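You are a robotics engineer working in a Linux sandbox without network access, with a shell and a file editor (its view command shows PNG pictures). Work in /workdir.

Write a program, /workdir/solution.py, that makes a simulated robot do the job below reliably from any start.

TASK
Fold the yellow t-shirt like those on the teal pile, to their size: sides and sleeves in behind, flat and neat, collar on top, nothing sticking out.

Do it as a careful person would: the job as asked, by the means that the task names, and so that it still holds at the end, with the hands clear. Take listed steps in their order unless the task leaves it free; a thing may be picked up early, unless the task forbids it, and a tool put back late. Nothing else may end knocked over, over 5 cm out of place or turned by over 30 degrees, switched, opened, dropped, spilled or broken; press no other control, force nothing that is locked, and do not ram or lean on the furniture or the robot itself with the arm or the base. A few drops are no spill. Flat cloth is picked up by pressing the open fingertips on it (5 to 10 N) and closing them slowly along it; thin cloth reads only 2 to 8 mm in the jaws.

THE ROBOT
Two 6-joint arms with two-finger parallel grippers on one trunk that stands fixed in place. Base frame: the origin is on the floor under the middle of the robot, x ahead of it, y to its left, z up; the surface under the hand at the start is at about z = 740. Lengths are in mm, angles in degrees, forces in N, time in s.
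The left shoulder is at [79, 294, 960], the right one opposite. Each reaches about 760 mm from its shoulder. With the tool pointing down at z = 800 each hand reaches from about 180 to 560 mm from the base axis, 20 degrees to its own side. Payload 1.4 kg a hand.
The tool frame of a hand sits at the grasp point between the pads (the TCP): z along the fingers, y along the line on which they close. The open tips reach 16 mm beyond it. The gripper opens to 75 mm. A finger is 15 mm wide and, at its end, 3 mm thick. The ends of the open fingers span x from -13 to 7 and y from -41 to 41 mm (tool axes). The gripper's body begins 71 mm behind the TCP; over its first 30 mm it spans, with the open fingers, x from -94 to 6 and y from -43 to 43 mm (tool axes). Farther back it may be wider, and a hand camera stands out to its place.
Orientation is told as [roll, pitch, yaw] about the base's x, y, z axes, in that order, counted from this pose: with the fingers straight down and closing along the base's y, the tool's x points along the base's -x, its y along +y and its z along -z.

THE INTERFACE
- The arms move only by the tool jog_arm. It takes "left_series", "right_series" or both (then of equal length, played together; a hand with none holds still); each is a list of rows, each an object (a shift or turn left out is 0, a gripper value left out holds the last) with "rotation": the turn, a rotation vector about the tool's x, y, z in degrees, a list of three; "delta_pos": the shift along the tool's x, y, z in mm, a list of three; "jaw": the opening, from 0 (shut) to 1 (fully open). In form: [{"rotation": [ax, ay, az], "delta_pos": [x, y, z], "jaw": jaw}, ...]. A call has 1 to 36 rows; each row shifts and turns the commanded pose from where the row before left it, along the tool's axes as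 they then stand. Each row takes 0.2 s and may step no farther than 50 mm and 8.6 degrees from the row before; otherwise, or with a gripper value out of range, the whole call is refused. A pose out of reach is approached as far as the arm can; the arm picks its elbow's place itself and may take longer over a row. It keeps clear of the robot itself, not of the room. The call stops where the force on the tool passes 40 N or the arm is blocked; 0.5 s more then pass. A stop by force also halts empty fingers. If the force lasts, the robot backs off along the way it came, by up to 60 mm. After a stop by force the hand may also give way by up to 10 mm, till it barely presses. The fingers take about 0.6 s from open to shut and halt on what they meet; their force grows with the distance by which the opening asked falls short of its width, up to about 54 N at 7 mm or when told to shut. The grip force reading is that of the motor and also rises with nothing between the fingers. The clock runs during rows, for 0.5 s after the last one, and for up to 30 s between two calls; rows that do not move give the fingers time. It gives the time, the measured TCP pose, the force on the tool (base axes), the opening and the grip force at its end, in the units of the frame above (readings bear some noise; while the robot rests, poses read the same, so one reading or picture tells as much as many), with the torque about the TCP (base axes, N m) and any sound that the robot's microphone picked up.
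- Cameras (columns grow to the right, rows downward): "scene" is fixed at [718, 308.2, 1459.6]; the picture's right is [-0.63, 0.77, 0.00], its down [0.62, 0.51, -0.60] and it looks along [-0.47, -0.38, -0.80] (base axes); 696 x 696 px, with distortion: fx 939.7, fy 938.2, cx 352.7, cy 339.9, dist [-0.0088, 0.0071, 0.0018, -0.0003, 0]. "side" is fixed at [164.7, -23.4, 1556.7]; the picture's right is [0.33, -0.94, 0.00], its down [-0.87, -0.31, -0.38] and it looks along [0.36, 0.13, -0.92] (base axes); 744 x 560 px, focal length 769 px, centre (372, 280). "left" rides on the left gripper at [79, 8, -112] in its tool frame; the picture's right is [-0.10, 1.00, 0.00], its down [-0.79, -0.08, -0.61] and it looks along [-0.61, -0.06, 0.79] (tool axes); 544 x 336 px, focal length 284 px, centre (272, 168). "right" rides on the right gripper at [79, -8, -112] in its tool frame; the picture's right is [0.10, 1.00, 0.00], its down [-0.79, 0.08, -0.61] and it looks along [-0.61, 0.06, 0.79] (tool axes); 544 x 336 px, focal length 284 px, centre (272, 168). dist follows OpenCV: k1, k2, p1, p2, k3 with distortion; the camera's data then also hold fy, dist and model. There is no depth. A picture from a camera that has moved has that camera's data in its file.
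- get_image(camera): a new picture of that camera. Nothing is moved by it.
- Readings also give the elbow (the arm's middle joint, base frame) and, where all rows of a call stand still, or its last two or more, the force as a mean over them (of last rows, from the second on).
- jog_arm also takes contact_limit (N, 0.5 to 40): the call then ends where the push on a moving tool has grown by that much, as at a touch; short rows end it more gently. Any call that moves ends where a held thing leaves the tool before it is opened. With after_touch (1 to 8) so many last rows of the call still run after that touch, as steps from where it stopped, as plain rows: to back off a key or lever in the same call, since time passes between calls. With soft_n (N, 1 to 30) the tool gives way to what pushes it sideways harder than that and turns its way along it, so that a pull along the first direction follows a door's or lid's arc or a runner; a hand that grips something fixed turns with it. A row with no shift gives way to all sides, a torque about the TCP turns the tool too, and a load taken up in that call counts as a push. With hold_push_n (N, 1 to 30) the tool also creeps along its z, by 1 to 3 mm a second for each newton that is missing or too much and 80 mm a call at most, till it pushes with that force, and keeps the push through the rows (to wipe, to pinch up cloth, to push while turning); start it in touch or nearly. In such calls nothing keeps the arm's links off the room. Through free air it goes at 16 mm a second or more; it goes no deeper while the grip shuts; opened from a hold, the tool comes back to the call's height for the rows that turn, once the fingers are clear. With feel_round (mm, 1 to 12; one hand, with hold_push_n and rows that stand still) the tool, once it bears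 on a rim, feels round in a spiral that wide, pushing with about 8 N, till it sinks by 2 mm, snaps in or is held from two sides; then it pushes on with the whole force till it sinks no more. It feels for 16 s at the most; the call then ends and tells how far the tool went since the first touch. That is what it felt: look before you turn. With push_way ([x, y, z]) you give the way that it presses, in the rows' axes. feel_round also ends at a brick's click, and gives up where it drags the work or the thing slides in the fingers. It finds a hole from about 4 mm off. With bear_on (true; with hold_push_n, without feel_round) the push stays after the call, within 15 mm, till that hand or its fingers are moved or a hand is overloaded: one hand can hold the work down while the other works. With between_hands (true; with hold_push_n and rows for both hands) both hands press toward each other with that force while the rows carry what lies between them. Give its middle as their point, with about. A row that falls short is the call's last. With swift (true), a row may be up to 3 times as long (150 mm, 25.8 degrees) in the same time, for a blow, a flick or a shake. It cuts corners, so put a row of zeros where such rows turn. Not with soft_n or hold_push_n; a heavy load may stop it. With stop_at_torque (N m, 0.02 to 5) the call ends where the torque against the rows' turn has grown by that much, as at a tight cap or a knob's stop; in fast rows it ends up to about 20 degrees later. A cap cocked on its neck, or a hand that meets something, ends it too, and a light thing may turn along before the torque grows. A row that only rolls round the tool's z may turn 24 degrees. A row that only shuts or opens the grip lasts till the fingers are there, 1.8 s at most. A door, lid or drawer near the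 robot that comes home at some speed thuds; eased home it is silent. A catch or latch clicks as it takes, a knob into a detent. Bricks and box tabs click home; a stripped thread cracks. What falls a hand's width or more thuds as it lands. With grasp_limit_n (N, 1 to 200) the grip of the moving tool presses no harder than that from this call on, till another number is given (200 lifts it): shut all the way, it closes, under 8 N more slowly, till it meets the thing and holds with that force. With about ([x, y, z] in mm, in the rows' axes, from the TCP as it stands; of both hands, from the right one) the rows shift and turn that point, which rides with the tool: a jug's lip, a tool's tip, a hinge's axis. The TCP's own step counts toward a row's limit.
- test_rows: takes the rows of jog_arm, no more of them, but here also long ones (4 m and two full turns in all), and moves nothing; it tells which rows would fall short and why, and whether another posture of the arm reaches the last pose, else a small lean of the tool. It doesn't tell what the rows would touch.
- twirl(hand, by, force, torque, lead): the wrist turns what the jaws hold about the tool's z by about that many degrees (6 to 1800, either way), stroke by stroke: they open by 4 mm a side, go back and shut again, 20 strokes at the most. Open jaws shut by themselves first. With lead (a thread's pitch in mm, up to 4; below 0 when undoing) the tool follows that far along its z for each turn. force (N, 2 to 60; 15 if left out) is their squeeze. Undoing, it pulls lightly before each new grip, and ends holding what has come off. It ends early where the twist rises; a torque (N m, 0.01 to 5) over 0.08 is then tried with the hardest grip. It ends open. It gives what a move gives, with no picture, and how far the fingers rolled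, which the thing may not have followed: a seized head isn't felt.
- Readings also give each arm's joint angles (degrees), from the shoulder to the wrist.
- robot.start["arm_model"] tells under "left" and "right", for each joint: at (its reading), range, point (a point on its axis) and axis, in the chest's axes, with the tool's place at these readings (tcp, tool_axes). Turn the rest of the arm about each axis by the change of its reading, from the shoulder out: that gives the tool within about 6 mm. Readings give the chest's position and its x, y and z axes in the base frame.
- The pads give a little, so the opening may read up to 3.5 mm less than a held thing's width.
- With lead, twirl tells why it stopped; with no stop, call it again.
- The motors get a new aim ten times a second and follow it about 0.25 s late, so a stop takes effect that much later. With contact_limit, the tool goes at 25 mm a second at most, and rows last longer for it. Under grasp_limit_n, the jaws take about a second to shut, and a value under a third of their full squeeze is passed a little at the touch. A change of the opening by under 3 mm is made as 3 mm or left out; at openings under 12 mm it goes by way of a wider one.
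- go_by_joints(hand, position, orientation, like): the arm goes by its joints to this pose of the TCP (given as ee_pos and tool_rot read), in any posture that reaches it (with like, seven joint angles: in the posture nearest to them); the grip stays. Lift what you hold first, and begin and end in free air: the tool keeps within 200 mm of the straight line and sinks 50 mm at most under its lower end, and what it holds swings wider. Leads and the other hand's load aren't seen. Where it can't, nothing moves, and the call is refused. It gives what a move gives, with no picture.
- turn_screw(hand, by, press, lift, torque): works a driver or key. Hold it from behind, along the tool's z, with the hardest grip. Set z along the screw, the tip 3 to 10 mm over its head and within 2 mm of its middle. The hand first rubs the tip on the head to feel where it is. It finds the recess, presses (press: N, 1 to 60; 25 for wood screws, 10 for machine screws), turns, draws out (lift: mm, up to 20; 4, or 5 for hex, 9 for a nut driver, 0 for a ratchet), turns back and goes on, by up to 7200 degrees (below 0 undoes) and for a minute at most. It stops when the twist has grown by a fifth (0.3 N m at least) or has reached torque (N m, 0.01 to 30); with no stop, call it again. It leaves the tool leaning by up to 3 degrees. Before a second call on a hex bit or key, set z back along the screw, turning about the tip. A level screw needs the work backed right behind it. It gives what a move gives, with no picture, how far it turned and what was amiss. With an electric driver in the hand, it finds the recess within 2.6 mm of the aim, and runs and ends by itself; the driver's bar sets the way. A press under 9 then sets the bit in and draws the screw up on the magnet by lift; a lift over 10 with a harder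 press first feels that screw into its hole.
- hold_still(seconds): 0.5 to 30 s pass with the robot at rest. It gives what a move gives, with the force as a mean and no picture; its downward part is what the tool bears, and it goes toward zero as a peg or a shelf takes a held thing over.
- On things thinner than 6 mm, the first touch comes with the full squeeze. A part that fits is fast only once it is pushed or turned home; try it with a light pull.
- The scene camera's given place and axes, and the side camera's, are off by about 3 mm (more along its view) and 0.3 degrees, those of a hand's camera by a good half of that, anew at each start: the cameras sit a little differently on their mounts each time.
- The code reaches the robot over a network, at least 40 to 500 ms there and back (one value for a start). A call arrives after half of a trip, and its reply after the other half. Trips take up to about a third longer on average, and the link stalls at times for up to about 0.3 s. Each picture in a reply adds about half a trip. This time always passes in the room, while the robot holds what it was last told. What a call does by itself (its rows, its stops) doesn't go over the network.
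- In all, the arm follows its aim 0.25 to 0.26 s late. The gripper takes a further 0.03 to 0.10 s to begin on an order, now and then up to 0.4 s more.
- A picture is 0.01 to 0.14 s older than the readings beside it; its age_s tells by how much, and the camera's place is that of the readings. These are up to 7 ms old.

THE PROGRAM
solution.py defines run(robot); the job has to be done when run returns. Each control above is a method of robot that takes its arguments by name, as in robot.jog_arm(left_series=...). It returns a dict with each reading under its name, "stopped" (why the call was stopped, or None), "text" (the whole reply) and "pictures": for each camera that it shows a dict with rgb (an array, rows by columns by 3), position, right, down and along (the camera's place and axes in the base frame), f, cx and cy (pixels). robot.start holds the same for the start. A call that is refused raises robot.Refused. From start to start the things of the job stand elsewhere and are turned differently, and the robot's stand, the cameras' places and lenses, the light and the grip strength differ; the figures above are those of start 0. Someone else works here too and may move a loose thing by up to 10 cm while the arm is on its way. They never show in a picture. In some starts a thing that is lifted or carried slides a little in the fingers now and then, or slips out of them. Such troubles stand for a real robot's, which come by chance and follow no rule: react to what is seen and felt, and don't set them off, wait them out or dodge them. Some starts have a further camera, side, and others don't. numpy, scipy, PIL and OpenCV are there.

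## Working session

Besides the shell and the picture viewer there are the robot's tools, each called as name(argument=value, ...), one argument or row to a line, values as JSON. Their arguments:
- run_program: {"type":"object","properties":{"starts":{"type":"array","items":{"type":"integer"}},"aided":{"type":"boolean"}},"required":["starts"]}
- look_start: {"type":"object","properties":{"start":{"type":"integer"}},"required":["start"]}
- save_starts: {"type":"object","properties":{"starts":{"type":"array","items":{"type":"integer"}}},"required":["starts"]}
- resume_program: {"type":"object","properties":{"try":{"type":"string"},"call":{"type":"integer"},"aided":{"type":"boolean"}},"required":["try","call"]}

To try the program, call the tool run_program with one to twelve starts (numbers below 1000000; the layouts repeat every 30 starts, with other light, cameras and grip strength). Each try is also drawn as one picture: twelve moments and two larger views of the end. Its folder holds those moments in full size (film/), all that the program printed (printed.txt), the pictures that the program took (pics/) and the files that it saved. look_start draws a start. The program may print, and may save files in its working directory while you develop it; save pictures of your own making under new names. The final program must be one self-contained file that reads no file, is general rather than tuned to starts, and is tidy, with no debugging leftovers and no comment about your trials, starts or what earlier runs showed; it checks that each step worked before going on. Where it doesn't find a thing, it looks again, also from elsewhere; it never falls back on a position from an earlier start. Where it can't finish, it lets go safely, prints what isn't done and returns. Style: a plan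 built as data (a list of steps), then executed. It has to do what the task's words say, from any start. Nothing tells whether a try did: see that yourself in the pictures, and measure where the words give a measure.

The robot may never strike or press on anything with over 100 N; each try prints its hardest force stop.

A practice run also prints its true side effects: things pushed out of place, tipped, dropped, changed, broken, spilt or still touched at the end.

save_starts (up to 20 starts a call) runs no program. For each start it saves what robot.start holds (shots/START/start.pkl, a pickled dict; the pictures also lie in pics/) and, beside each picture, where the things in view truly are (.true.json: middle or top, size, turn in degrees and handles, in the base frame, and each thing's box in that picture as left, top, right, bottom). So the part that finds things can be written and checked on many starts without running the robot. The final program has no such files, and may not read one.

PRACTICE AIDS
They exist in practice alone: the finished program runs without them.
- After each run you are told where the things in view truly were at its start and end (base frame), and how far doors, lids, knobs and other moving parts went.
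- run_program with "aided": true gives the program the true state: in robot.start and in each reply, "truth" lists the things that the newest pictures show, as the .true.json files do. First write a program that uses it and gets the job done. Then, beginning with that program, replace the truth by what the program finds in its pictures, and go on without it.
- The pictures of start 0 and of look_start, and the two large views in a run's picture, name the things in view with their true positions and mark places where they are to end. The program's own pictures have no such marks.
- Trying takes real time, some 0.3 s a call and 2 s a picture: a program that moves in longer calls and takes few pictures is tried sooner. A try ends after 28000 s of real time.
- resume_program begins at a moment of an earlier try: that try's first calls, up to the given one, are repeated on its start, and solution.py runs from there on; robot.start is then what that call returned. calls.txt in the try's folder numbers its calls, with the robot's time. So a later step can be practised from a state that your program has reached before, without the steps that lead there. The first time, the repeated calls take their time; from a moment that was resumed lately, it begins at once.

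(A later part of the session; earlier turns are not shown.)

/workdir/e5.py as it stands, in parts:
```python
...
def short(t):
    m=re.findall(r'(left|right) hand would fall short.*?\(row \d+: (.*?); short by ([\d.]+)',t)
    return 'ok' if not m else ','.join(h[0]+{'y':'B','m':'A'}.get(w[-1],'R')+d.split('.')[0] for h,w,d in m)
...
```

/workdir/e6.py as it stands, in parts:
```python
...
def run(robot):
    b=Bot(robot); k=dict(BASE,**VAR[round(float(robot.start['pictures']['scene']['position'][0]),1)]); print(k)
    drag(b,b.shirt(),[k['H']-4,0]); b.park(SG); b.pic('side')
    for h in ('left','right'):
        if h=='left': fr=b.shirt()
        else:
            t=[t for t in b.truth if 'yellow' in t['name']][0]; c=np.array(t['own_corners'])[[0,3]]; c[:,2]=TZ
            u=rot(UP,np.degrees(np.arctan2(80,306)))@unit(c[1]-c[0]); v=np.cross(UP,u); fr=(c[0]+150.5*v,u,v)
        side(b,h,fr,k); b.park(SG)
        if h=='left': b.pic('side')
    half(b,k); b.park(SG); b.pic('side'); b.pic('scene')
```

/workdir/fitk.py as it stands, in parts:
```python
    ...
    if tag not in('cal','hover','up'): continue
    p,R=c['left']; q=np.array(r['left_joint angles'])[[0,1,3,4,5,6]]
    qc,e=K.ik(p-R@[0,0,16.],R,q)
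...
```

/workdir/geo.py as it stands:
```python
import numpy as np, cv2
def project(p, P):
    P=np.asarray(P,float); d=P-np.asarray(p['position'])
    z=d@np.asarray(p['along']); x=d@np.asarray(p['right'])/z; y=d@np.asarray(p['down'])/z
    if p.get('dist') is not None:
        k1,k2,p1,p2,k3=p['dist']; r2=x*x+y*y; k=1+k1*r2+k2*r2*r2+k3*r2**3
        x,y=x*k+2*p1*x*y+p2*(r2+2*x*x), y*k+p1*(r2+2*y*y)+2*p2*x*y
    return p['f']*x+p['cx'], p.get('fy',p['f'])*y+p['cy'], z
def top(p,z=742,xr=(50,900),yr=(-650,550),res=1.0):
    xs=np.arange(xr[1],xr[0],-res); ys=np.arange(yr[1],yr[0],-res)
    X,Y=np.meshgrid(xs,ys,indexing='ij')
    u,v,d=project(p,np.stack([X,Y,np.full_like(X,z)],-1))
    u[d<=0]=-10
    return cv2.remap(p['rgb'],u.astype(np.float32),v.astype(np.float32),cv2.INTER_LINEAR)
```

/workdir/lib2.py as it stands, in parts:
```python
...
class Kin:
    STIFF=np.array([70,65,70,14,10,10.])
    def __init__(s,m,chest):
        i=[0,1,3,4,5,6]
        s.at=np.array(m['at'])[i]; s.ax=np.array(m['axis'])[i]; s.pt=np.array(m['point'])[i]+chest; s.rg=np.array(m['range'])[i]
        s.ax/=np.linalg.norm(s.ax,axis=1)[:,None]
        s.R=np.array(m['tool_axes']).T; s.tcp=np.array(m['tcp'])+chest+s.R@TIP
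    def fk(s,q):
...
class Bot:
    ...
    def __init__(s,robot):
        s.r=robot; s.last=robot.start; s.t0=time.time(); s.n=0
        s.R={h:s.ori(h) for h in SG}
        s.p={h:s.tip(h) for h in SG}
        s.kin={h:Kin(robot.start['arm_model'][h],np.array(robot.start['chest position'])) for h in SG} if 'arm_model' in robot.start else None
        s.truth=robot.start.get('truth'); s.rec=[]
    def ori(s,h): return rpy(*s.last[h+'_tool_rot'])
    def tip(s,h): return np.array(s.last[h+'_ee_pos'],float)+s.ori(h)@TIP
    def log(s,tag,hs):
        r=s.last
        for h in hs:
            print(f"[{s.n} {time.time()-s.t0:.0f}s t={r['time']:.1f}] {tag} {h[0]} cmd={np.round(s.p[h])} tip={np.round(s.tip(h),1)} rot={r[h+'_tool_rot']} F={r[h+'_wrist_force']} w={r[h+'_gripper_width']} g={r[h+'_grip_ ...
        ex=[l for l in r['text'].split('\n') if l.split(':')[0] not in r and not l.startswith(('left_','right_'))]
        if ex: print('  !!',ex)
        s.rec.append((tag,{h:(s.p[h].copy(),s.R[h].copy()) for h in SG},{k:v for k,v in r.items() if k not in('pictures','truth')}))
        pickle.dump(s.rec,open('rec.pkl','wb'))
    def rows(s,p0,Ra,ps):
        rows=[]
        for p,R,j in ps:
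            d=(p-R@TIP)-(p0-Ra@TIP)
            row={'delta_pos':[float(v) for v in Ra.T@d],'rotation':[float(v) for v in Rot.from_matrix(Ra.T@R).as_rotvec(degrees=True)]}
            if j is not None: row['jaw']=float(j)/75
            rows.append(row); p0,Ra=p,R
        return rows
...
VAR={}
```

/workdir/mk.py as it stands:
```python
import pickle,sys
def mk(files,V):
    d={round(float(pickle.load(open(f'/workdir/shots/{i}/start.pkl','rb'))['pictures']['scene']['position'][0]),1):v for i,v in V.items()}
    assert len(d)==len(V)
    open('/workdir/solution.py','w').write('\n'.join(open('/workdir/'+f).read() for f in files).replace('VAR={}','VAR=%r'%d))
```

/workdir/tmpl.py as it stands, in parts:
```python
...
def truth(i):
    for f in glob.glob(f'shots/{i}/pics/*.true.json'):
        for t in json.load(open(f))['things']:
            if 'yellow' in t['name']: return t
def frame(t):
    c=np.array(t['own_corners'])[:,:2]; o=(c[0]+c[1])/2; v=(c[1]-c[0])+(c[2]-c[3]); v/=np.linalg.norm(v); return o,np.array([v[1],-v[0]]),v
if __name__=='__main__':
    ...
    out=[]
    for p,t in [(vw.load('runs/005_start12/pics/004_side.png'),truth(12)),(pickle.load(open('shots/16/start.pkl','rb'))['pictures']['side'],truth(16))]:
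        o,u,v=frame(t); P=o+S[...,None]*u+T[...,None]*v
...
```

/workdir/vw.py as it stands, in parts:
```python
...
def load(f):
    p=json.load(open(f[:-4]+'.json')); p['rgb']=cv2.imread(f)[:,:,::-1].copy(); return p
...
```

```bash
cd /workdir && cat > main.py <<'E'
"""Fold the yellow t-shirt like the teal ones: both sides in, then the collar end over.

The shirt lies on its face. On it, s runs from the hem to the collar and t to the left
of its middle line. Hand positions are those of the fingertips. Lengths are in mm.
"""
from collections import namedtuple
from functools import partial

import cv2
import numpy as np
from scipy.spatial.transform import Rotation

TABLE = 740.0
X, Y, UP = np.eye(3)
TIP = np.array([0.0, 0.0, 16.0])
SIGN = {"left": 1, "right": -1}
OTHER = {"left": "right", "right": "left"}
HANDS = tuple(SIGN)

# Half the shirt's pattern (s, t): hem corner, armpit, cuff, shoulder, collar.
PATTERN = np.array([(0, 0), (0, 150), (229, 151), (215, 186), (295, 237), (352, 142),
                    (383, 70), (397, 50), (386, 28), (382, 0)], float)
CUFF = PATTERN[3:5]
LENGTH = PATTERN[:, 0].max()
WIDTH = 178.0

K = dict(A=0.6, sh=24, gap=7, ins=16, insh=16, keep=1.0, F=7, T=94, Th=94, pw=1.25, top=0.9, zs=22, zh=12,
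         roll=25, ds=0, tilt1=28, y1=45, t1=32, r1=0, ins2=24, gap2=9, tin=0, F2=7, over=24, pw2=1.5,
         top2=0.9, z2=30, y2=120, t2=30, r2=10, spread=8, still=0, carry=0.5, offn=12, offz=12, op=22, out=0)


class Trouble(Exception):
    """A step did not go as planned."""


# ---------------------------------------------------------------- geometry

def heading(degrees):
    return np.array([np.cos(np.radians(degrees)), np.sin(np.radians(degrees)), 0.0])


def from_rpy(roll, pitch, yaw):
    turn = Rotation.from_euler("xyz", [roll, pitch, yaw], degrees=True)
    return turn.as_matrix() @ np.diag([-1.0, 1.0, -1.0])


def attitude(yaw, tilt=0.0, roll=0.0):
    """Tool axes with the fingers pointing down, tilted forward and rolled to their left."""
    turn = Rotation.from_euler("ZXY", [yaw, roll, -tilt], degrees=True)
    return turn.as_matrix() @ from_rpy(0, 0, 0)


def turn_between(a, b):
    return Rotation.from_matrix(a.T @ b).as_rotvec(degrees=True)


class Frame:
    """Where the shirt lies: the middle of its hem and the heading of its collar."""

    def __init__(self, origin, angle):
        self.origin = np.array([origin[0], origin[1], TABLE])
        self.angle = float(angle)
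        self.u, self.v = heading(angle), heading(angle + 90)

    def at(self, s, t, height=0.0):
        return self.origin + np.multiply.outer(s, self.u) + np.multiply.outer(t, self.v) + height * UP

    def local(self, point):
        return (point - self.origin) @ self.u, (point - self.origin) @ self.v

    def toward(self, other, part):
        return Frame(self.origin + (other.origin - self.origin) * part,
                     self.angle + (other.angle - self.angle) * part)


class Grid:
    """A raster over a frame, with rows along s and columns along t."""

    def __init__(self, s_from, s_to, half_width, cell):
        self.cell = cell
        self.s, self.t = np.meshgrid(np.arange(s_from, s_to + 0.1, cell),
                                     np.arange(-half_width, half_width + 0.1, cell), indexing="ij")

    def fill(self, polygon):
        cells = (polygon[:, ::-1] - (self.t[0, 0], self.s[0, 0])) / self.cell
        mask = np.zeros(self.s.shape, np.uint8)
        return cv2.fillPoly(mask, [np.round(cells * 16).astype(np.int32)], 1, shift=4) > 0


def outline(folded):
    """The shirt's outline (s, t) with the named folds made."""
    halves = {}
    for side, sign in SIGN.items():
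        half = PATTERN
        if side in folded:
            shoulder = np.interp(WIDTH / 2, PATTERN[6:4:-1, 1], PATTERN[6:4:-1, 0])
            half = np.vstack([(0, 0), (0, WIDTH / 2), (shoulder, WIDTH / 2), PATTERN[6:]])
        halves[side] = half * (1, sign)
    points = np.vstack([halves["left"], halves["right"][::-1]])
    if "collar" in folded:
        points[:, 0] = np.maximum(points[:, 0], LENGTH / 2) - LENGTH / 2
    return points


# ---------------------------------------------------------------- arms

class Arm:
    """Kinematics and springiness of one arm."""
    JOINTS = [0, 1, 3, 4, 5, 6]
    STIFFNESS = np.array([70.0, 65.0, 70.0, 14.0, 10.0, 10.0])  # N m per radian

    def __init__(self, model, chest):
        self.home, self.limits, self.axes, points = (
            np.array(model[key], float)[self.JOINTS] for key in ("at", "range", "axis", "point"))
        self.points = points + chest
        self.tool = np.array(model["tool_axes"]).T
        self.tip = np.array(model["tcp"]) + chest + self.tool @ TIP

    def forward(self, angles):
        """Fingertip, tool axes, Jacobian and joint places at these joint angles."""
        turn, shift, axes, points = np.eye(3), np.zeros(3), [], []
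        steps = Rotation.from_rotvec(self.axes * (angles - self.home)[:, None], degrees=True).as_matrix()
        for axis, point, step in zip(self.axes, self.points, steps):
            axes.append(turn @ axis)
            points.append(turn @ point + shift)
            shift, turn = shift + turn @ (point - step @ point), turn @ step
        tip = turn @ self.tip + shift
        return tip, turn @ self.tool, np.hstack([np.cross(axes, tip - points), axes]).T, np.array(points)

    def inverse(self, tip, tool):
        angles, weight = self.home, np.repeat([1.0, 200.0], 3)
        for _ in range(60):
            at, axes, jacobian, _ = self.forward(angles)
            error = np.r_[tip - at, Rotation.from_matrix(tool @ axes.T).as_rotvec()] * weight
            if np.linalg.norm(error) < 0.1:
                break
            j = jacobian * weight[:, None]
            step = np.degrees(j.T @ np.linalg.solve(j @ j.T + 25 * np.eye(6), error))
            angles = np.clip(angles + step * min(1, 20 / np.abs(step).max()), *self.limits.T)
        return angles

    def pressing(self, tip, tool, force):
        """The pose to command so that the soft arm presses straight down at this pose."""
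        angles = self.inverse(tip, tool)
        at, axes, jacobian, _ = self.forward(angles)
        sunk, sunk_axes, _, _ = self.forward(angles - np.degrees(jacobian[2] * force / 1000 / self.STIFFNESS))
        return tip + sunk - at, sunk_axes @ axes.T @ tool


Pose = namedtuple("Pose", "tip tool jaw", defaults=[None, None])


class Hands:
    """Moves both hands through poses in the base frame."""

    def __init__(self, robot):
        self.robot, self.reading = robot, robot.start
        chest = np.array(robot.start["chest position"])
        self.arm = {h: Arm(robot.start["arm_model"][h], chest) for h in HANDS}
        self.aim = {h: self.measured(h) for h in HANDS}
        self.parked = False

    def measured(self, hand):
        tool = from_rpy(*self.reading[hand + "_tool_rot"])
        return Pose(np.array(self.reading[hand + "_ee_pos"]) + tool @ TIP, tool)

    def holds(self, hand):
        return 0.8 < self.reading[hand + "_gripper_width"] < 12

    def rows(self, ways, step):
        """Rows for jog_arm that take the hands through their poses in step with each other."""
        rows = {h: [] for h in ways}
        for poses in zip(*ways.values()):
            legs = {h: (self.aim[h], pose.tip - self.aim[h].tip,
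                        np.zeros(3) if pose.tool is None else turn_between(self.aim[h].tool, pose.tool), pose.jaw)
                    for h, pose in zip(ways, poses)}
            count = 1 + int(max(max(np.linalg.norm(shift) / step, np.linalg.norm(turn) / 8.3)
                                for _, shift, turn, _ in legs.values()))
            for h, (start, shift, turn, jaw) in legs.items():
                for part in np.arange(1, count + 1) / count:
                    old = self.aim[h]
                    new = Pose(start.tip + shift * part,
                               start.tool @ Rotation.from_rotvec(turn * part, degrees=True).as_matrix())
                    travel = new.tip - old.tip - (new.tool - old.tool) @ TIP
                    rows[h].append({"delta_pos": (old.tool.T @ travel).tolist(), "rotation": (turn / count).tolist()})
                    if jaw is not None:
                        rows[h][-1]["jaw"] = float(jaw) / 75
                    self.aim[h] = new
        return rows

    def follow(self, ways, step=44):
        """Run the hands through lists of poses; raises Trouble where they were stopped or fell short."""
        self.parked = False
        rows = self.rows(ways, step)
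        for first in range(0, len(next(iter(rows.values()))), 36):
            self.reading = self.robot.jog_arm(**{h + "_series": r[first:first + 36] for h, r in rows.items()})
            if self.reading["stopped"] or "out of reach" in self.reading["text"]:
                self.aim = {h: self.measured(h) for h in HANDS}
                raise Trouble(self.reading["stopped"] or "a hand could not reach its place")

    def move(self, poses, step=44):
        self.follow({h: [pose] for h, pose in poses.items()}, step)

    def park(self):
        """Lift the hands and take them out to the sides, clear of the table and the cameras' view."""
        rest = {h: Pose(np.array([270.0, SIGN[h] * 480, 930]), attitude(SIGN[h] * 30)) for h in HANDS}
        for _ in range(4):
            if self.parked:
                return
            try:
                self.follow({h: [Pose(self.aim[h].tip + UP * max(0, TABLE + 100 - self.aim[h].tip[2])), rest[h]]
                             for h in HANDS})
            except Trouble:
                continue
            astray = [h for h in HANDS if np.linalg.norm(self.measured(h).tip - rest[h].tip) > 9
                      or np.linalg.norm(turn_between(self.measured(h).tool, rest[h].tool)) > 2]
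            self.aim.update({h: self.measured(h) for h in astray})
            self.parked = not astray

    def touch(self, poses):
        """Set the fingertips lightly on the table at these poses; returns where they came to rest."""
        self.move({h: Pose(np.r_[pose.tip[:2], TABLE - 2 + lean(pose.tool) / 4], pose.tool)
                   for h, pose in poses.items()}, step=12)
        return {h: Pose(self.measured(h).tip - 2 * UP, pose.tool) for h, pose in poses.items()}

    def pressing(self, hand, pose, force):
        return Pose(*self.arm[hand].pressing(pose.tip, pose.tool, force), pose.jaw)

    def links(self):
        """Capsules (end, end, radius) that enclose the arms."""
        for h in HANDS:
            angles = np.array(self.reading[h + "_joint angles"])[Arm.JOINTS]
            tip, tool, _, joints = self.arm[h].forward(angles)
            chain = list(joints) + [tip - 100 * tool[:, 2]]
            yield from ((a, b, 55) for a, b in zip(chain, chain[1:]))
            yield chain[-1], tip, 45
            yield tip + tool @ (110, 0, -130), tip + tool @ (-70, 0, -100), 50


def lean(tool):
    return np.degrees(np.arccos(np.clip(-tool[2, 2], -1, 1)))


# ---------------------------------------------------------------- seeing

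class View:
    """One picture as evidence for each cloth: 1 where it shows, -1 where not, 0 where hidden."""

    def __init__(self, picture):
        self.picture = picture
        red, green, blue = np.moveaxis(cv2.GaussianBlur(picture["rgb"].astype(np.float32), (0, 0), 0.7), -1, 0)
        total = red + green + blue + 25
        self.maps = {"yellow": np.clip(((np.minimum(red, 1.35 * green) - blue) / total - 0.22) / 0.08, -1, 1),
                     "teal": np.clip(((np.minimum(green, 1.35 * blue) - red) / total - 0.08) / 0.03, -1, 1)}
        self.hidden = np.zeros(total.shape, np.uint8)

    def project(self, points):
        p = self.picture
        x, y, depth = ((points - p["position"]) @ np.array(p[axis]) for axis in ("right", "down", "along"))
        x, y = np.clip([x, y] / np.maximum(depth, 1.0), -2, 2)
        k1, k2, p1, p2, k3 = p["dist"] if p.get("dist") is not None else np.zeros(5)
        r2 = x * x + y * y
        k = 1 + r2 * (k1 + r2 * (k2 + r2 * k3))
        x, y = x * k + 2 * p1 * x * y + p2 * (r2 + 2 * x * x), y * k + p1 * (r2 + 2 * y * y) + 2 * p2 * x * y
        return np.stack([p["f"] * x + p["cx"], p.get("fy", p["f"]) * y + p["cy"]], -1).astype(np.float32), depth

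    def hide_links(self, links):
        for a, b, radius in links:
            pixels, depths = self.project(np.linspace(a, b, 12))
            for pixel, depth in zip(pixels, depths):
                if depth > radius:
                    cv2.circle(self.hidden, pixel.astype(int).tolist(), int(self.picture["f"] * radius / depth), 1, -1)
        self.hidden[self.maps["yellow"] > 0.9] = 0
        return self

    def hide_fingers(self, pose, opening):
        for sign in (1, -1):
            corners = [(x, sign * (opening / 2 + y), z) for x, y, z in (
                (9, -2, 2), (9, 5, 2), (-15, -2, 2), (-15, 5, 2), (9, -2, -75), (9, 34, -75), (-50, -2, -75), (-50, 34, -75))]
            pixels, _ = self.project(pose.tip + np.array(corners) @ pose.tool.T)
            cv2.fillConvexPoly(self.hidden, cv2.convexHull(pixels.astype(np.int32)), 1)
        return self

    def sample(self, colour, points):
        pixels, _ = self.project(points)
        hidden = cv2.remap(self.hidden, pixels, None, cv2.INTER_NEAREST, borderValue=1)
        return cv2.remap(self.maps[colour], pixels, None, cv2.INTER_LINEAR, borderMode=cv2.BORDER_REPLICATE) * (1 - hidden)


def evidence(views, colour, points):
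    """What the first of the views that sees each point tells about it."""
    told = np.zeros(points.shape[:-1], np.float32)
    for view in views:
        told = np.where(told == 0, view.sample(colour, points), told)
    return told


def best_match(views, points, template, blur):
    """Score and shift (rows, columns) at which a mask best explains the yellow at these points."""
    soft = cv2.GaussianBlur(template.astype(np.float32), (0, 0), blur)
    scores = cv2.matchTemplate(evidence(views, "yellow", points), soft, cv2.TM_CCORR)
    place = np.unravel_index(scores.argmax(), scores.shape)
    return scores.max(), np.array(place) - (np.array(scores.shape) - 1) / 2


def fit_outline(views, folded, guess, cell, reach, turns):
    """The frame near the guess in which the outline with these folds fits best, and its score."""
    inner = Grid(-24, 420, 264, cell)
    outer = Grid(-24 - reach, 420 + reach, 264 + reach, cell)
    template, fits = inner.fill(outline(folded)), []
    for turn in turns:
        frame = Frame(guess.at(200, 0) - 200 * heading(guess.angle + turn), guess.angle + turn)
        score, shift = best_match(views, frame.at(outer.s, outer.t, thickness(folded)), template, 4 / cell)
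        fits.append((score, Frame(frame.at(*shift * cell), frame.angle)))
    return max(fits, key=lambda fit: fit[0])


def thickness(folded):
    return 15.0 if "collar" in folded else 3.0 + 2.0 * len(folded)


class Shirt:
    """The shirt as last seen: its frame, the folds that it shows and its true shape."""
    GRID = Grid(-70, 460, 300, 1.0)
    STAGES = [(), ("left",), ("right",), ("left", "right"), ("left", "right", "collar")]

    def __init__(self, views, stages):
        fits = [(*fit_outline(views, folded, Frame((270, 0), 180 * ("collar" in folded)), 6.0, 300, np.arange(-45, 46, 5)), folded)
                for folded in stages]
        _, rough, self.folded = max(fits, key=lambda fit: fit[0])
        _, rough = fit_outline(views, self.folded, rough, 2.0, 16, np.arange(-4, 5))
        _, self.frame = fit_outline(views, self.folded, rough, 1.0, 3, np.arange(-2, 3) / 3)
        grid = self.GRID
        told = evidence(views, "yellow", self.frame.at(grid.s, grid.t, thickness(self.folded)))
        expected = grid.fill(outline(self.folded))
        shape = cv2.morphologyEx(np.uint8(np.where(told == 0, expected, told > 0)), cv2.MORPH_OPEN, np.ones((3, 3)))
        _, parts = cv2.connectedComponents(shape)
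        self.shape = parts == np.bincount(parts[expected])[1:].argmax() + 1 if shape[expected].any() else shape > 0
        self.seen = np.mean(told[expected] != 0)
        self.likeness = np.sum(self.shape & expected) / np.sum(self.shape | expected)

    def edge(self, side, s):
        """How far the cloth reaches to one side at this distance from the hem."""
        row = int(s - self.GRID.s[0, 0])
        return np.max(SIGN[side] * self.GRID.t[row][self.shape[row]], initial=0)

    def farthest(self, along, across):
        """The point (s, t) of the cloth that lies farthest in a direction."""
        s, t = self.GRID.s[self.shape], self.GRID.t[self.shape]
        far = np.argsort(s * along + t * across)[-20:]
        return s[far].mean(), t[far].mean()

    def covers(self, points):
        s, t = self.frame.local(points)
        cells = np.stack([t - self.GRID.t[0, 0], s - self.GRID.s[0, 0]], -1).astype(np.float32)
        return cv2.remap(self.shape.astype(np.float32), cells, None, cv2.INTER_LINEAR)


class Job:
    """The robot and what it knows."""
    ROOM = Grid(100, 900, 700, 4.0)

    def __init__(self, robot):
        self.robot, self.hands = robot, Hands(robot)
        self.cameras = [name for name in ("side", "scene") if name in robot.start["pictures"]]
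        self.shirt = self.pile_distance = None

    def view(self, camera):
        return View(self.robot.get_image(camera=camera)["pictures"][camera])

    def look(self):
        self.hands.park()
        views = [self.view(name).hide_links(self.hands.links()) for name in self.cameras]
        self.shirt = Shirt(views, Shirt.STAGES)
        teal = evidence(views, "teal", Frame((0, 0), 0).at(self.ROOM.s, self.ROOM.t, 25)) > 0
        teal = cv2.morphologyEx(np.uint8(teal), cv2.MORPH_OPEN, np.ones((5, 5)))
        self.pile_distance = cv2.distanceTransform(1 - teal, cv2.DIST_L2, 5) * self.ROOM.cell

    def room_to_pile(self, points):
        cells = (points[..., :2] - (self.ROOM.s[0, 0], self.ROOM.t[0, 0])) / self.ROOM.cell
        rows, columns = np.moveaxis(np.clip(cells.astype(int), 0, np.array(self.ROOM.s.shape) - 1), -1, 0)
        return self.pile_distance[rows, columns]

    def true_offset(self, hand, height, reach=24):
        """How far the fingertips truly are from where they read, by the cloth's edge in the hand's camera.

        height is that of the fingertips over the table.
        """
        pose = self.hands.measured(hand)
        view = self.view(hand).hide_fingers(pose, self.hands.reading[hand + "_gripper_width"])
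        here = Frame(pose.tip, 0)
        near, wide = Grid(-45, 45, 45, 1.0), Grid(-45 - reach, 45 + reach, 45 + reach, 1.0)
        told = view.sample("yellow", here.at(near.s, near.t, pose.tip[2] - TABLE - height + thickness(self.shirt.folded) / 2))
        weight = np.exp(-(near.s ** 2 + near.t ** 2) / (2 * 25.0 ** 2)).astype(np.float32)
        known = cv2.GaussianBlur(2 * self.shirt.covers(here.at(wide.s, wide.t)) - 1, (0, 0), 1.5)
        fit = cv2.matchTemplate(known, told * weight, cv2.TM_CCORR) / (np.sum(np.abs(told) * weight) + 1)
        shifts = Grid(-reach, reach, reach, 1.0)
        best = np.argmax(fit - 4e-5 * (shifts.s ** 2 + shifts.t ** 2))
        if fit.flat[best] < 0.7:
            raise Trouble("the shirt is not where it was seen")
        return np.array([shifts.s.flat[best], shifts.t.flat[best], 0.0])


# ---------------------------------------------------------------- handling cloth

Grasp = namedtuple("Grasp", "edge outward tool inset gap")


def pinch(job, grasps, force):
    """Pinch up the cloth's edge with each hand: one fingertip on the cloth, one on the table beside it.

    Returns the poses of the shut fingertips, as read, and how far they truly are from there.
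    """
    hands = job.hands
    opening = {h: g.inset + g.gap for h, g in grasps.items()}
    wanted = {h: g.edge + g.outward * (g.gap - g.inset) / 2 for h, g in grasps.items()}
    hover = {h: Pose(wanted[h] + UP * (17 + 0.4 * lean(g.tool)), g.tool, opening[h]) for h, g in grasps.items()}
    hands.follow({h: [pose._replace(tip=pose.tip + 100 * UP + 90 * SIGN[h] * Y), pose._replace(tip=pose.tip + 40 * UP), pose]
                  for h, pose in hover.items()})
    offset = {h: job.true_offset(h, hands.measured(h).tip[2] - TABLE - 4 - lean(hover[h].tool) / 6) for h in grasps}
    for attempt in range(3):
        aims = {h: Pose(hands.aim[h].tip + (wanted[h] - offset[h] - hands.measured(h).tip) * (1, 1, 0), g.tool)
                for h, g in grasps.items()}
        if attempt:
            hands.follow({h: [Pose(hands.measured(h).tip + 16 * UP), Pose(np.r_[aims[h].tip[:2], hover[h].tip[2]])]
                          for h in grasps}, step=20)
        else:
            hands.move(aims)
        rest = hands.touch(aims)
        offset = {h: job.true_offset(h, 1 + lean(g.tool) / 9) for h, g in grasps.items()}
        miss = {h: (rest[h].tip + offset[h] - wanted[h]) * (1, 1, 0) for h in grasps}
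        if all(abs(miss[h] @ g.outward) < 3.5 and np.linalg.norm(miss[h]) < 7 for h, g in grasps.items()):
            break
    hands.move({h: hands.pressing(h, rest[h], force) for h in grasps}, step=20)
    ways, shut = {}, {}
    steps = int((min(opening.values()) - 10) // 4)
    for h, g in grasps.items():
        widths = np.r_[np.linspace(opening[h], 10, steps + 1)[1:], 0]
        poses = [Pose(rest[h].tip - g.outward * K["keep"] * (opening[h] - max(w, 4)) / 2, g.tool, w) for w in widths]
        ways[h] = [hands.pressing(h, pose, force) for pose in poses]
        ways[h] += [ways[h][-1]._replace(jaw=0 if K["still"] else None)] * (1 if K["still"] else 2)
    hands.follow(ways)
    for h, g in grasps.items():
        shut[h] = Pose(hands.measured(h).tip, g.tool)
    if not all(hands.holds(h) for h in grasps):
        hands.move(shut)
        hands.move({h: pose._replace(jaw=opening[h]) for h, pose in shut.items()})
        raise Trouble("the pinch missed the cloth")
    return shut, offset


def swing(tip, outward, radius, part, flatness, top):
    """A point of the low arch that takes a pinch over a fold line this far away."""
    cos, sin = np.cos(np.pi * part), np.sin(np.pi * part)
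    scale = radius * (abs(cos) ** flatness + abs(sin) ** flatness) ** (-1 / flatness)
    return tip + outward * (scale * cos - radius) + UP * top * scale * sin


def fold_side(job, side):
    """Turn one side in: the side's own hand takes the cuff, the other one the hem corner."""
    hands, frame, sign, helper = job.hands, job.shirt.frame, SIGN[side], OTHER[side]
    outward = sign * frame.v
    cuff = CUFF[0] + K["A"] * (CUFF[1] - CUFF[0])
    slant = sign * np.degrees(np.arctan2(*(CUFF[1] - CUFF[0])[::-1]))
    shut, offset = pinch(job, {
        side: Grasp(frame.at(cuff[0], sign * cuff[1]), heading(frame.angle + slant + sign * 90),
                    attitude(frame.angle + slant, 10), K["ins"], K["gap"]),
        helper: Grasp(frame.at(K["sh"], sign * PATTERN[1, 1]), outward, attitude(frame.angle), K["insh"], K["gap"])}, K["F"])
    ways = {h: [shut[h]] for h in HANDS}
    for part in np.arange(1, 13) / 12:
        tools = {side: attitude(frame.angle + slant * np.cos(np.pi * part), 10 + (K["tilt1"] - 10) * min(1, 1.4 * part)),
                 helper: attitude(frame.angle, 0, sign * K["roll"] * part)}
        for h, line, drop in ((side, K["T"], K["zs"]), (helper, K["Th"], K["zh"])):
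            radius = sign * frame.local(shut[h].tip + offset[h])[1] - line
            tip = swing(shut[h].tip, outward, radius, part, K["pw"], K["top"])
            ways[h].append(Pose(tip + part * (drop * UP + K["carry"] * offset[h] + (h == side) * K["ds"] * frame.u), tools[h]))
    hands.follow(ways, step=30)
    hands.move({h: hands.aim[h]._replace(jaw=K["op"]) for h in HANDS})
    hands.follow({h: [Pose(hands.aim[h].tip + K["offz"] * UP - K["offn"] * outward),
                      Pose(hands.aim[h].tip + 70 * UP - (K["offn"] + (3 if h == side else 28)) * outward)] for h in HANDS}, step=25)


def fold_collar(job):
    """Take both shoulders and lay them on the hem, which turns the front of the collar up."""
    hands, shirt, frame = job.hands, job.shirt, job.shirt.frame
    grasps = {}
    for h, sign in SIGN.items():
        s, t = shirt.farthest(0.55, 0.83 * sign)
        grasps[h] = Grasp(frame.at(s, t - sign * K["tin"]), heading(frame.angle + sign * (90 - K["y1"])),
                          attitude(frame.angle - sign * K["y1"], K["t1"], -sign * K["r1"]), K["ins2"], K["gap2"])
    shut, offset = pinch(job, grasps, K["F2"])
    line = (shirt.farthest(1, 0)[0] - K["over"]) / 2
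    ways = {h: [shut[h]] for h in HANDS}
    for part in np.arange(1, 17) / 16:
        eased = (1 - np.cos(np.pi * part)) / 2
        for h, sign in SIGN.items():
            radius = frame.local(shut[h].tip + offset[h])[0] - line
            tip = swing(shut[h].tip, frame.u, radius, part, K["pw2"], K["top2"])
            ways[h].append(Pose(tip + part * (K["z2"] * UP + K["carry"] * offset[h]) + eased * K["spread"] * sign * frame.v,
                                attitude(frame.angle - sign * (K["y1"] + (K["y2"] - K["y1"]) * eased),
                                         K["t1"] + (K["t2"] - K["t1"]) * eased, sign * (K["r2"] * eased - K["r1"] * (1 - eased)))))
    hands.follow(ways, step=30)
    hands.move({h: hands.aim[h]._replace(jaw=26) for h in HANDS})
    hands.follow({h: [Pose(hands.aim[h].tip + 14 * UP - 10 * frame.u + 10 * sign * frame.v),
                      Pose(hands.aim[h].tip + 70 * UP - 5 * frame.u + 50 * sign * frame.v)] for h, sign in SIGN.items()}, step=25)


def slide(job, goal):
    """Press on the shirt with both hands and slide it until its frame is the goal."""
    hands, shirt = job.hands, job.shirt
    s = np.clip(380 - shirt.frame.origin[0], 60, 190)

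    def poses(frame, height):
        return {h: Pose(frame.at(s, sign * (62 if h in shirt.folded else 100), height[h]),
                        attitude(frame.angle - sign * 55, 26), 36) for h, sign in SIGN.items()}

    above = poses(shirt.frame, dict.fromkeys(HANDS, 35))
    hands.follow({h: [pose._replace(tip=pose.tip + 70 * UP + 60 * SIGN[h] * Y), pose] for h, pose in above.items()})
    height = {h: pose.tip[2] - TABLE for h, pose in hands.touch(above).items()}
    way = max(np.linalg.norm(poses(goal, height)[h].tip - poses(shirt.frame, height)[h].tip) for h in HANDS)
    parts = np.r_[np.linspace(0, 1, int(way / 10) + 2), 1 + 5 / max(way, 10)]
    track = [poses(shirt.frame.toward(goal, part), height) for part in parts]
    hands.follow({h: [hands.pressing(h, point[h], 4) for point in track] for h in HANDS}, step=15)
    hands.follow({h: [Pose(hands.measured(h).tip, track[-1][h].tool), Pose(hands.measured(h).tip + 30 * UP)] for h in HANDS}, step=15)


# ---------------------------------------------------------------- where to work

def strain(job, fold, origins, angle):
    """By how many mm the shirt, lying at each of these places, falls short of what a fold needs."""
    turned = Frame((0, 0), angle)
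    shoulder = {h: job.hands.arm[h].points[0] for h in HANDS}

    def at(s, t):
        return origins + turned.at(s, t)[:2]

    def radial(hand, s, t):
        return np.linalg.norm(at(s, t) - shoulder[hand][:2], axis=-1)

    if fold == "collar":
        needs = [radial(h, 365, 80 * sign) - 590 for h, sign in SIGN.items()]
    else:
        sign = SIGN[fold]
        needs = [radial(OTHER[fold], K["sh"], 146 * sign) - 466, radial(fold, 268, -18 * sign) - 566,
                 282 - at(K["sh"], 146 * sign)[:, 0]]
    corners = outline(job.shirt.folded)
    rim = np.linspace(corners, np.roll(corners, 1, 0), 6).reshape(-1, 2)
    rim = origins[:, None] + turned.at(*rim.T)[:, :2]
    needs += [248 - rim[..., 0].min(1), 2 * (25 - job.room_to_pile(rim).min(1))]
    return np.linalg.norm(np.maximum(needs, 0), axis=0)


def best_place(job, fold):
    origins = np.mgrid[240:330:3, -120:200:4].reshape(2, -1).T.astype(float)
    places = []
    for angle in np.arange(-20, 21, 2.0):
        cost = strain(job, fold, origins, angle) + 0.25 * abs(angle)
        places.append((cost.min(), Frame(origins[cost.argmin()], angle)))
    return min(places, key=lambda place: place[0])[1]


def is_placed(job, fold):
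    def strain_at(frame):
        return strain(job, fold, frame.origin[None, :2], frame.angle)[0]

    return fold in job.shirt.folded or strain_at(job.shirt.frame) < strain_at(best_place(job, fold)) + 10


def place(job, fold):
    slide(job, best_place(job, fold))


def is_folded(job, fold):
    return fold in job.shirt.folded


# ---------------------------------------------------------------- the plan

Step = namedtuple("Step", "name act done")

PLAN = [
    Step("lay the shirt ready for its left side", partial(place, fold="left"), partial(is_placed, fold="left")),
    Step("fold the left side in", partial(fold_side, side="left"), partial(is_folded, fold="left")),
    Step("lay the shirt ready for its right side", partial(place, fold="right"), partial(is_placed, fold="right")),
    Step("fold the right side in", partial(fold_side, side="right"), partial(is_folded, fold="right")),
    Step("lay the shirt ready for the last fold", partial(place, fold="collar"), partial(is_placed, fold="collar")),
    Step("fold the collar end over", fold_collar, partial(is_folded, fold="collar")),
]
TRIES = 3


def let_go(hands):
    try:
        hands.move({h: hands.aim[h]._replace(jaw=30) for h in HANDS})
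    except Trouble:
        pass
    hands.park()


def run(robot):
    job = Job(robot)
    job.look()
    for number, step in enumerate(PLAN):
        for _ in range(TRIES):
            if step.done(job):
                break
            try:
                step.act(job)
            except Trouble as trouble:
                print(f"{step.name}: {trouble}")
                let_go(job.hands)
            job.look()
        if not step.done(job):
            print("Not done:", "; ".join(left.name for left in PLAN[number:]))
            return
E
cat > dev.py <<'E'


# ---- dev only
import time as _time, pickle as _pickle, sys as _sys, traceback as _tb
_LOG=open('log.txt','w'); VAR={}
def print(*a): _LOG.write(' '.join(map(str,a))+'\n'); _LOG.flush()
def _r(v,n=0): return np.round(np.asarray(v,float),n).tolist()
class _Proxy:
    def __init__(s,r): s.r=r; s.start=r.start; s.n=0; s.t0=_time.time(); s.Refused=r.Refused; s.job=None; s.rec=[]
    def jog_arm(s,**k):
        r=s.r.jog_arm(**k); s.n+=1; f=_sys._getframe(1)
        while f.f_code.co_name in('follow','move'): f=f.f_back
        for h in HANDS:
            if h+'_series' in k:
                tool=from_rpy(*r[h+'_tool_rot'])
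                print(f"[{s.n} {_time.time()-s.t0:.0f}s t={r['time']:.1f}] {f.f_code.co_name}:{f.f_lineno} {h[0]} cmd={_r(s.job.hands.aim[h].tip)} tip={_r(r[h+'_ee_pos']+tool@TIP,1)} rot={_r(r[h+'_tool_rot'])} F={_r(r[h+'_wrist_force'])} w={r[h+'_gripper_width']} g={r[h+'_grip_force']}")
        for l in r['text'].split('\n'):
            if 'out of reach' in l or 'sound' in l or 'heard' in l: print('  !!',l)
        if r['stopped']: print('  !!',r['stopped'])
        s.rec.append((s.n,f.f_code.co_name,{a:v for a,v in r.items() if a not in('pictures','truth','text')})); _pickle.dump(s.rec,open('rec.pkl','wb'))
        return r
    def get_image(s,camera):
        r=s.r.get_image(camera=camera); s.n+=1
        if camera=='side' and r.get('truth'):
            for t in r['truth']:
                if 'yellow' in t['name']: print(f"[{s.n}] TRUTH top",t['top_z'],'c',t['centre'],t['own_corners'],t['neck'])
        return r
    def __getattr__(s,a): return getattr(s.r,a)
def _wrap(owner,name,after):
    f=getattr(owner,name) if owner else globals()[name]
    def g(*a,**k):
        out=f(*a,**k); after(out,*a,**k); return out
    setattr(owner,name,g) if owner else globals().__setitem__(name,g)
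def _looked(out,job,*a,**k):
    s=job.shirt; pts=np.argwhere(s.shape).astype('f'); st=(20,120,220,300,350) if 'collar' not in s.folded else (15,60,110,160)
    print(f'[{job.robot.n}] LOOK',s.folded,_r(s.frame.origin[:2]),round(s.frame.angle,1),'seen %.2f like %.3f'%(s.seen,s.likeness),'L',[int(s.edge('left',x)) for x in st],'R',[int(s.edge('right',x)) for x in st],'s',round(s.farthest(-1,0)[0]),round(s.farthest(1,0)[0]),'rect',_r(cv2.minAreaRect(pts)[1]))
_wrap(Job,'look',_looked)
_wrap(Job,'__init__',lambda out,job,robot:setattr(robot,'job',job))
_wrap(Job,'true_offset',lambda out,job,hand,height,*a,**k:print(f'[{job.robot.n}] OFFSET',hand,round(height),_r(out[:2]),'tip',_r(job.hands.measured(hand).tip)))
_wrap(None,'slide',lambda out,job,goal:print('SLID to',_r(goal.origin[:2]),goal.angle))
def _pinched(out,job,g,*a,**k):
    print('PINCHED',[(h,job.hands.reading[h+'_gripper_width'],job.hands.reading[h+'_grip_force']) for h in g])
    if K.get('pics'):
        for h in g: job.view(h)
_wrap(None,'pinch',_pinched)
_run=run
def run(robot):
    K.update(VAR.get(round(float(robot.start['pictures']['scene']['position'][0]),1),{})); print('VAR',VAR.get(round(float(robot.start['pictures']['scene']['position'][0]),1)))
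    try: _run(_Proxy(robot))
    except Exception: print(_tb.format_exc()); raise
E
cat > tv.py <<'E'
import pickle,time,sys,numpy as np,cv2
import main as M
from tmpl import truth,frame
class R:
    def __init__(s,st): s.start=st
for i in list(range(0,30,3)):
    st=pickle.load(open(f'shots/{i}/start.pkl','rb')); H=M.Hands(R(st)); t0=time.time()
    views=[M.View(st['pictures'][c]).hide_links(H.links()) for c in('side','scene')]
    S=M.Shirt(views,M.Shirt.STAGES); o,u,v=frame(truth(i))
    print(i,S.folded,np.round(S.frame.origin[:2]-o,1),round(S.frame.angle-np.degrees(np.arctan2(u[1],u[0])),1),'%.2f %.2f'%(S.seen,S.likeness),'%.1fs'%(time.time()-t0))
    if i in(0,3,6,9):
        im=st['pictures']['side']['rgb'].copy(); im[views[0].hidden>0,2]=200; cv2.imwrite(f'view/t{i}.png',im[::2,::2,::-1])
cv2.imwrite('view/z.png',np.hstack([cv2.imread(f'view/t{i}.png') for i in(0,3,6,9)]))
E
python3 tv.py
```

```text
0 () [0.  3.5] -0.7 0.99 0.97 0.6s
3 () [-0.8  2.4] 0.3 0.88 0.96 0.6s
6 () [ 1.2 -0.4] 0.1 0.92 0.95 0.5s
9 () [-1.4 -2.9] -0.0 0.83 0.98 0.6s
12 () [ 0.5 -0.5] -0.2 0.97 0.96 0.6s
15 () [5.9 0.1] 0.5 0.76 0.98 0.6s
18 () [ 1.5 -3.8] 0.2 0.95 0.96 0.6s
21 () [1.7 2. ] -0.8 0.81 0.98 0.6s
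24 () [0.2 1.1] -0.6 0.96 0.94 0.6s
27 () [0.8 1.8] 0.1 0.86 0.96 0.6s
```

View /workdir/view/z.png

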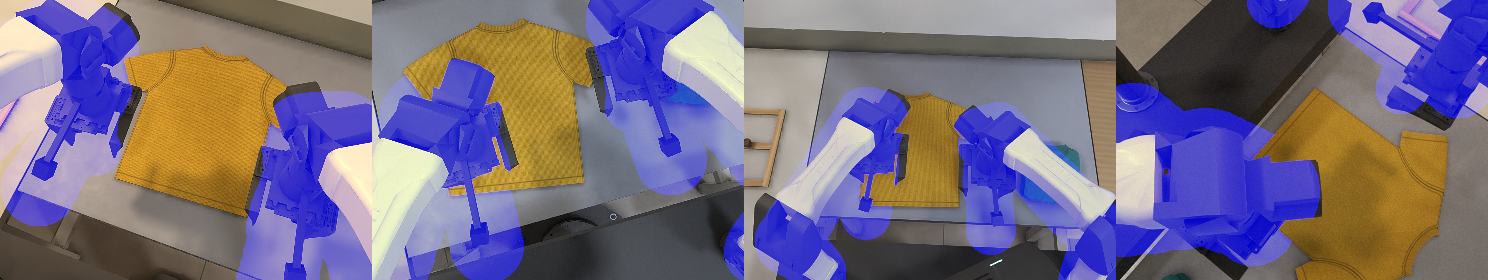

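```bash
cd /workdir && python3 - <<'E'
s=open('main.py').read()
s=s.replace("""            yield from ((a, b, 55) for a, b in zip(chain, chain[1:]))
            yield chain[-1], tip, 45
""","""            yield from ((a, b, 65) for a, b in zip(chain, chain[1:]))
            yield chain[-1], tip, 45
            yield tip + tool @ (-10, -70, -100), tip + tool @ (-10, 70, -100), 45
""")
open('main.py','w').write(s)
from mk import mk
V={0:dict(pics=1),1:dict(pics=1,still=1),2:dict(pics=1,A=0.75),3:dict(pics=1,A=0.45,r1=6),4:dict(pics=1,ins=12,insh=13,r1=6),5:dict(pics=1,pw=1.05,top=0.9,tin=5),
6:dict(pics=1,zs=34,still=1),7:dict(pics=1,offn=25,offz=6,z2=38),8:dict(pics=1,keep=0.3,ins2=30,r1=8),9:dict(pics=1,tilt1=24,zs=14,y2=135,r2=0),10:dict(pics=1,op=12,offn=20,offz=10,y1=55,t1=35,tin=4),11:dict(pics=1,pw=1.6,top=0.75,spread=14)}
mk(['main.py','dev.py'],V)
E
```

```text
(no output)
```

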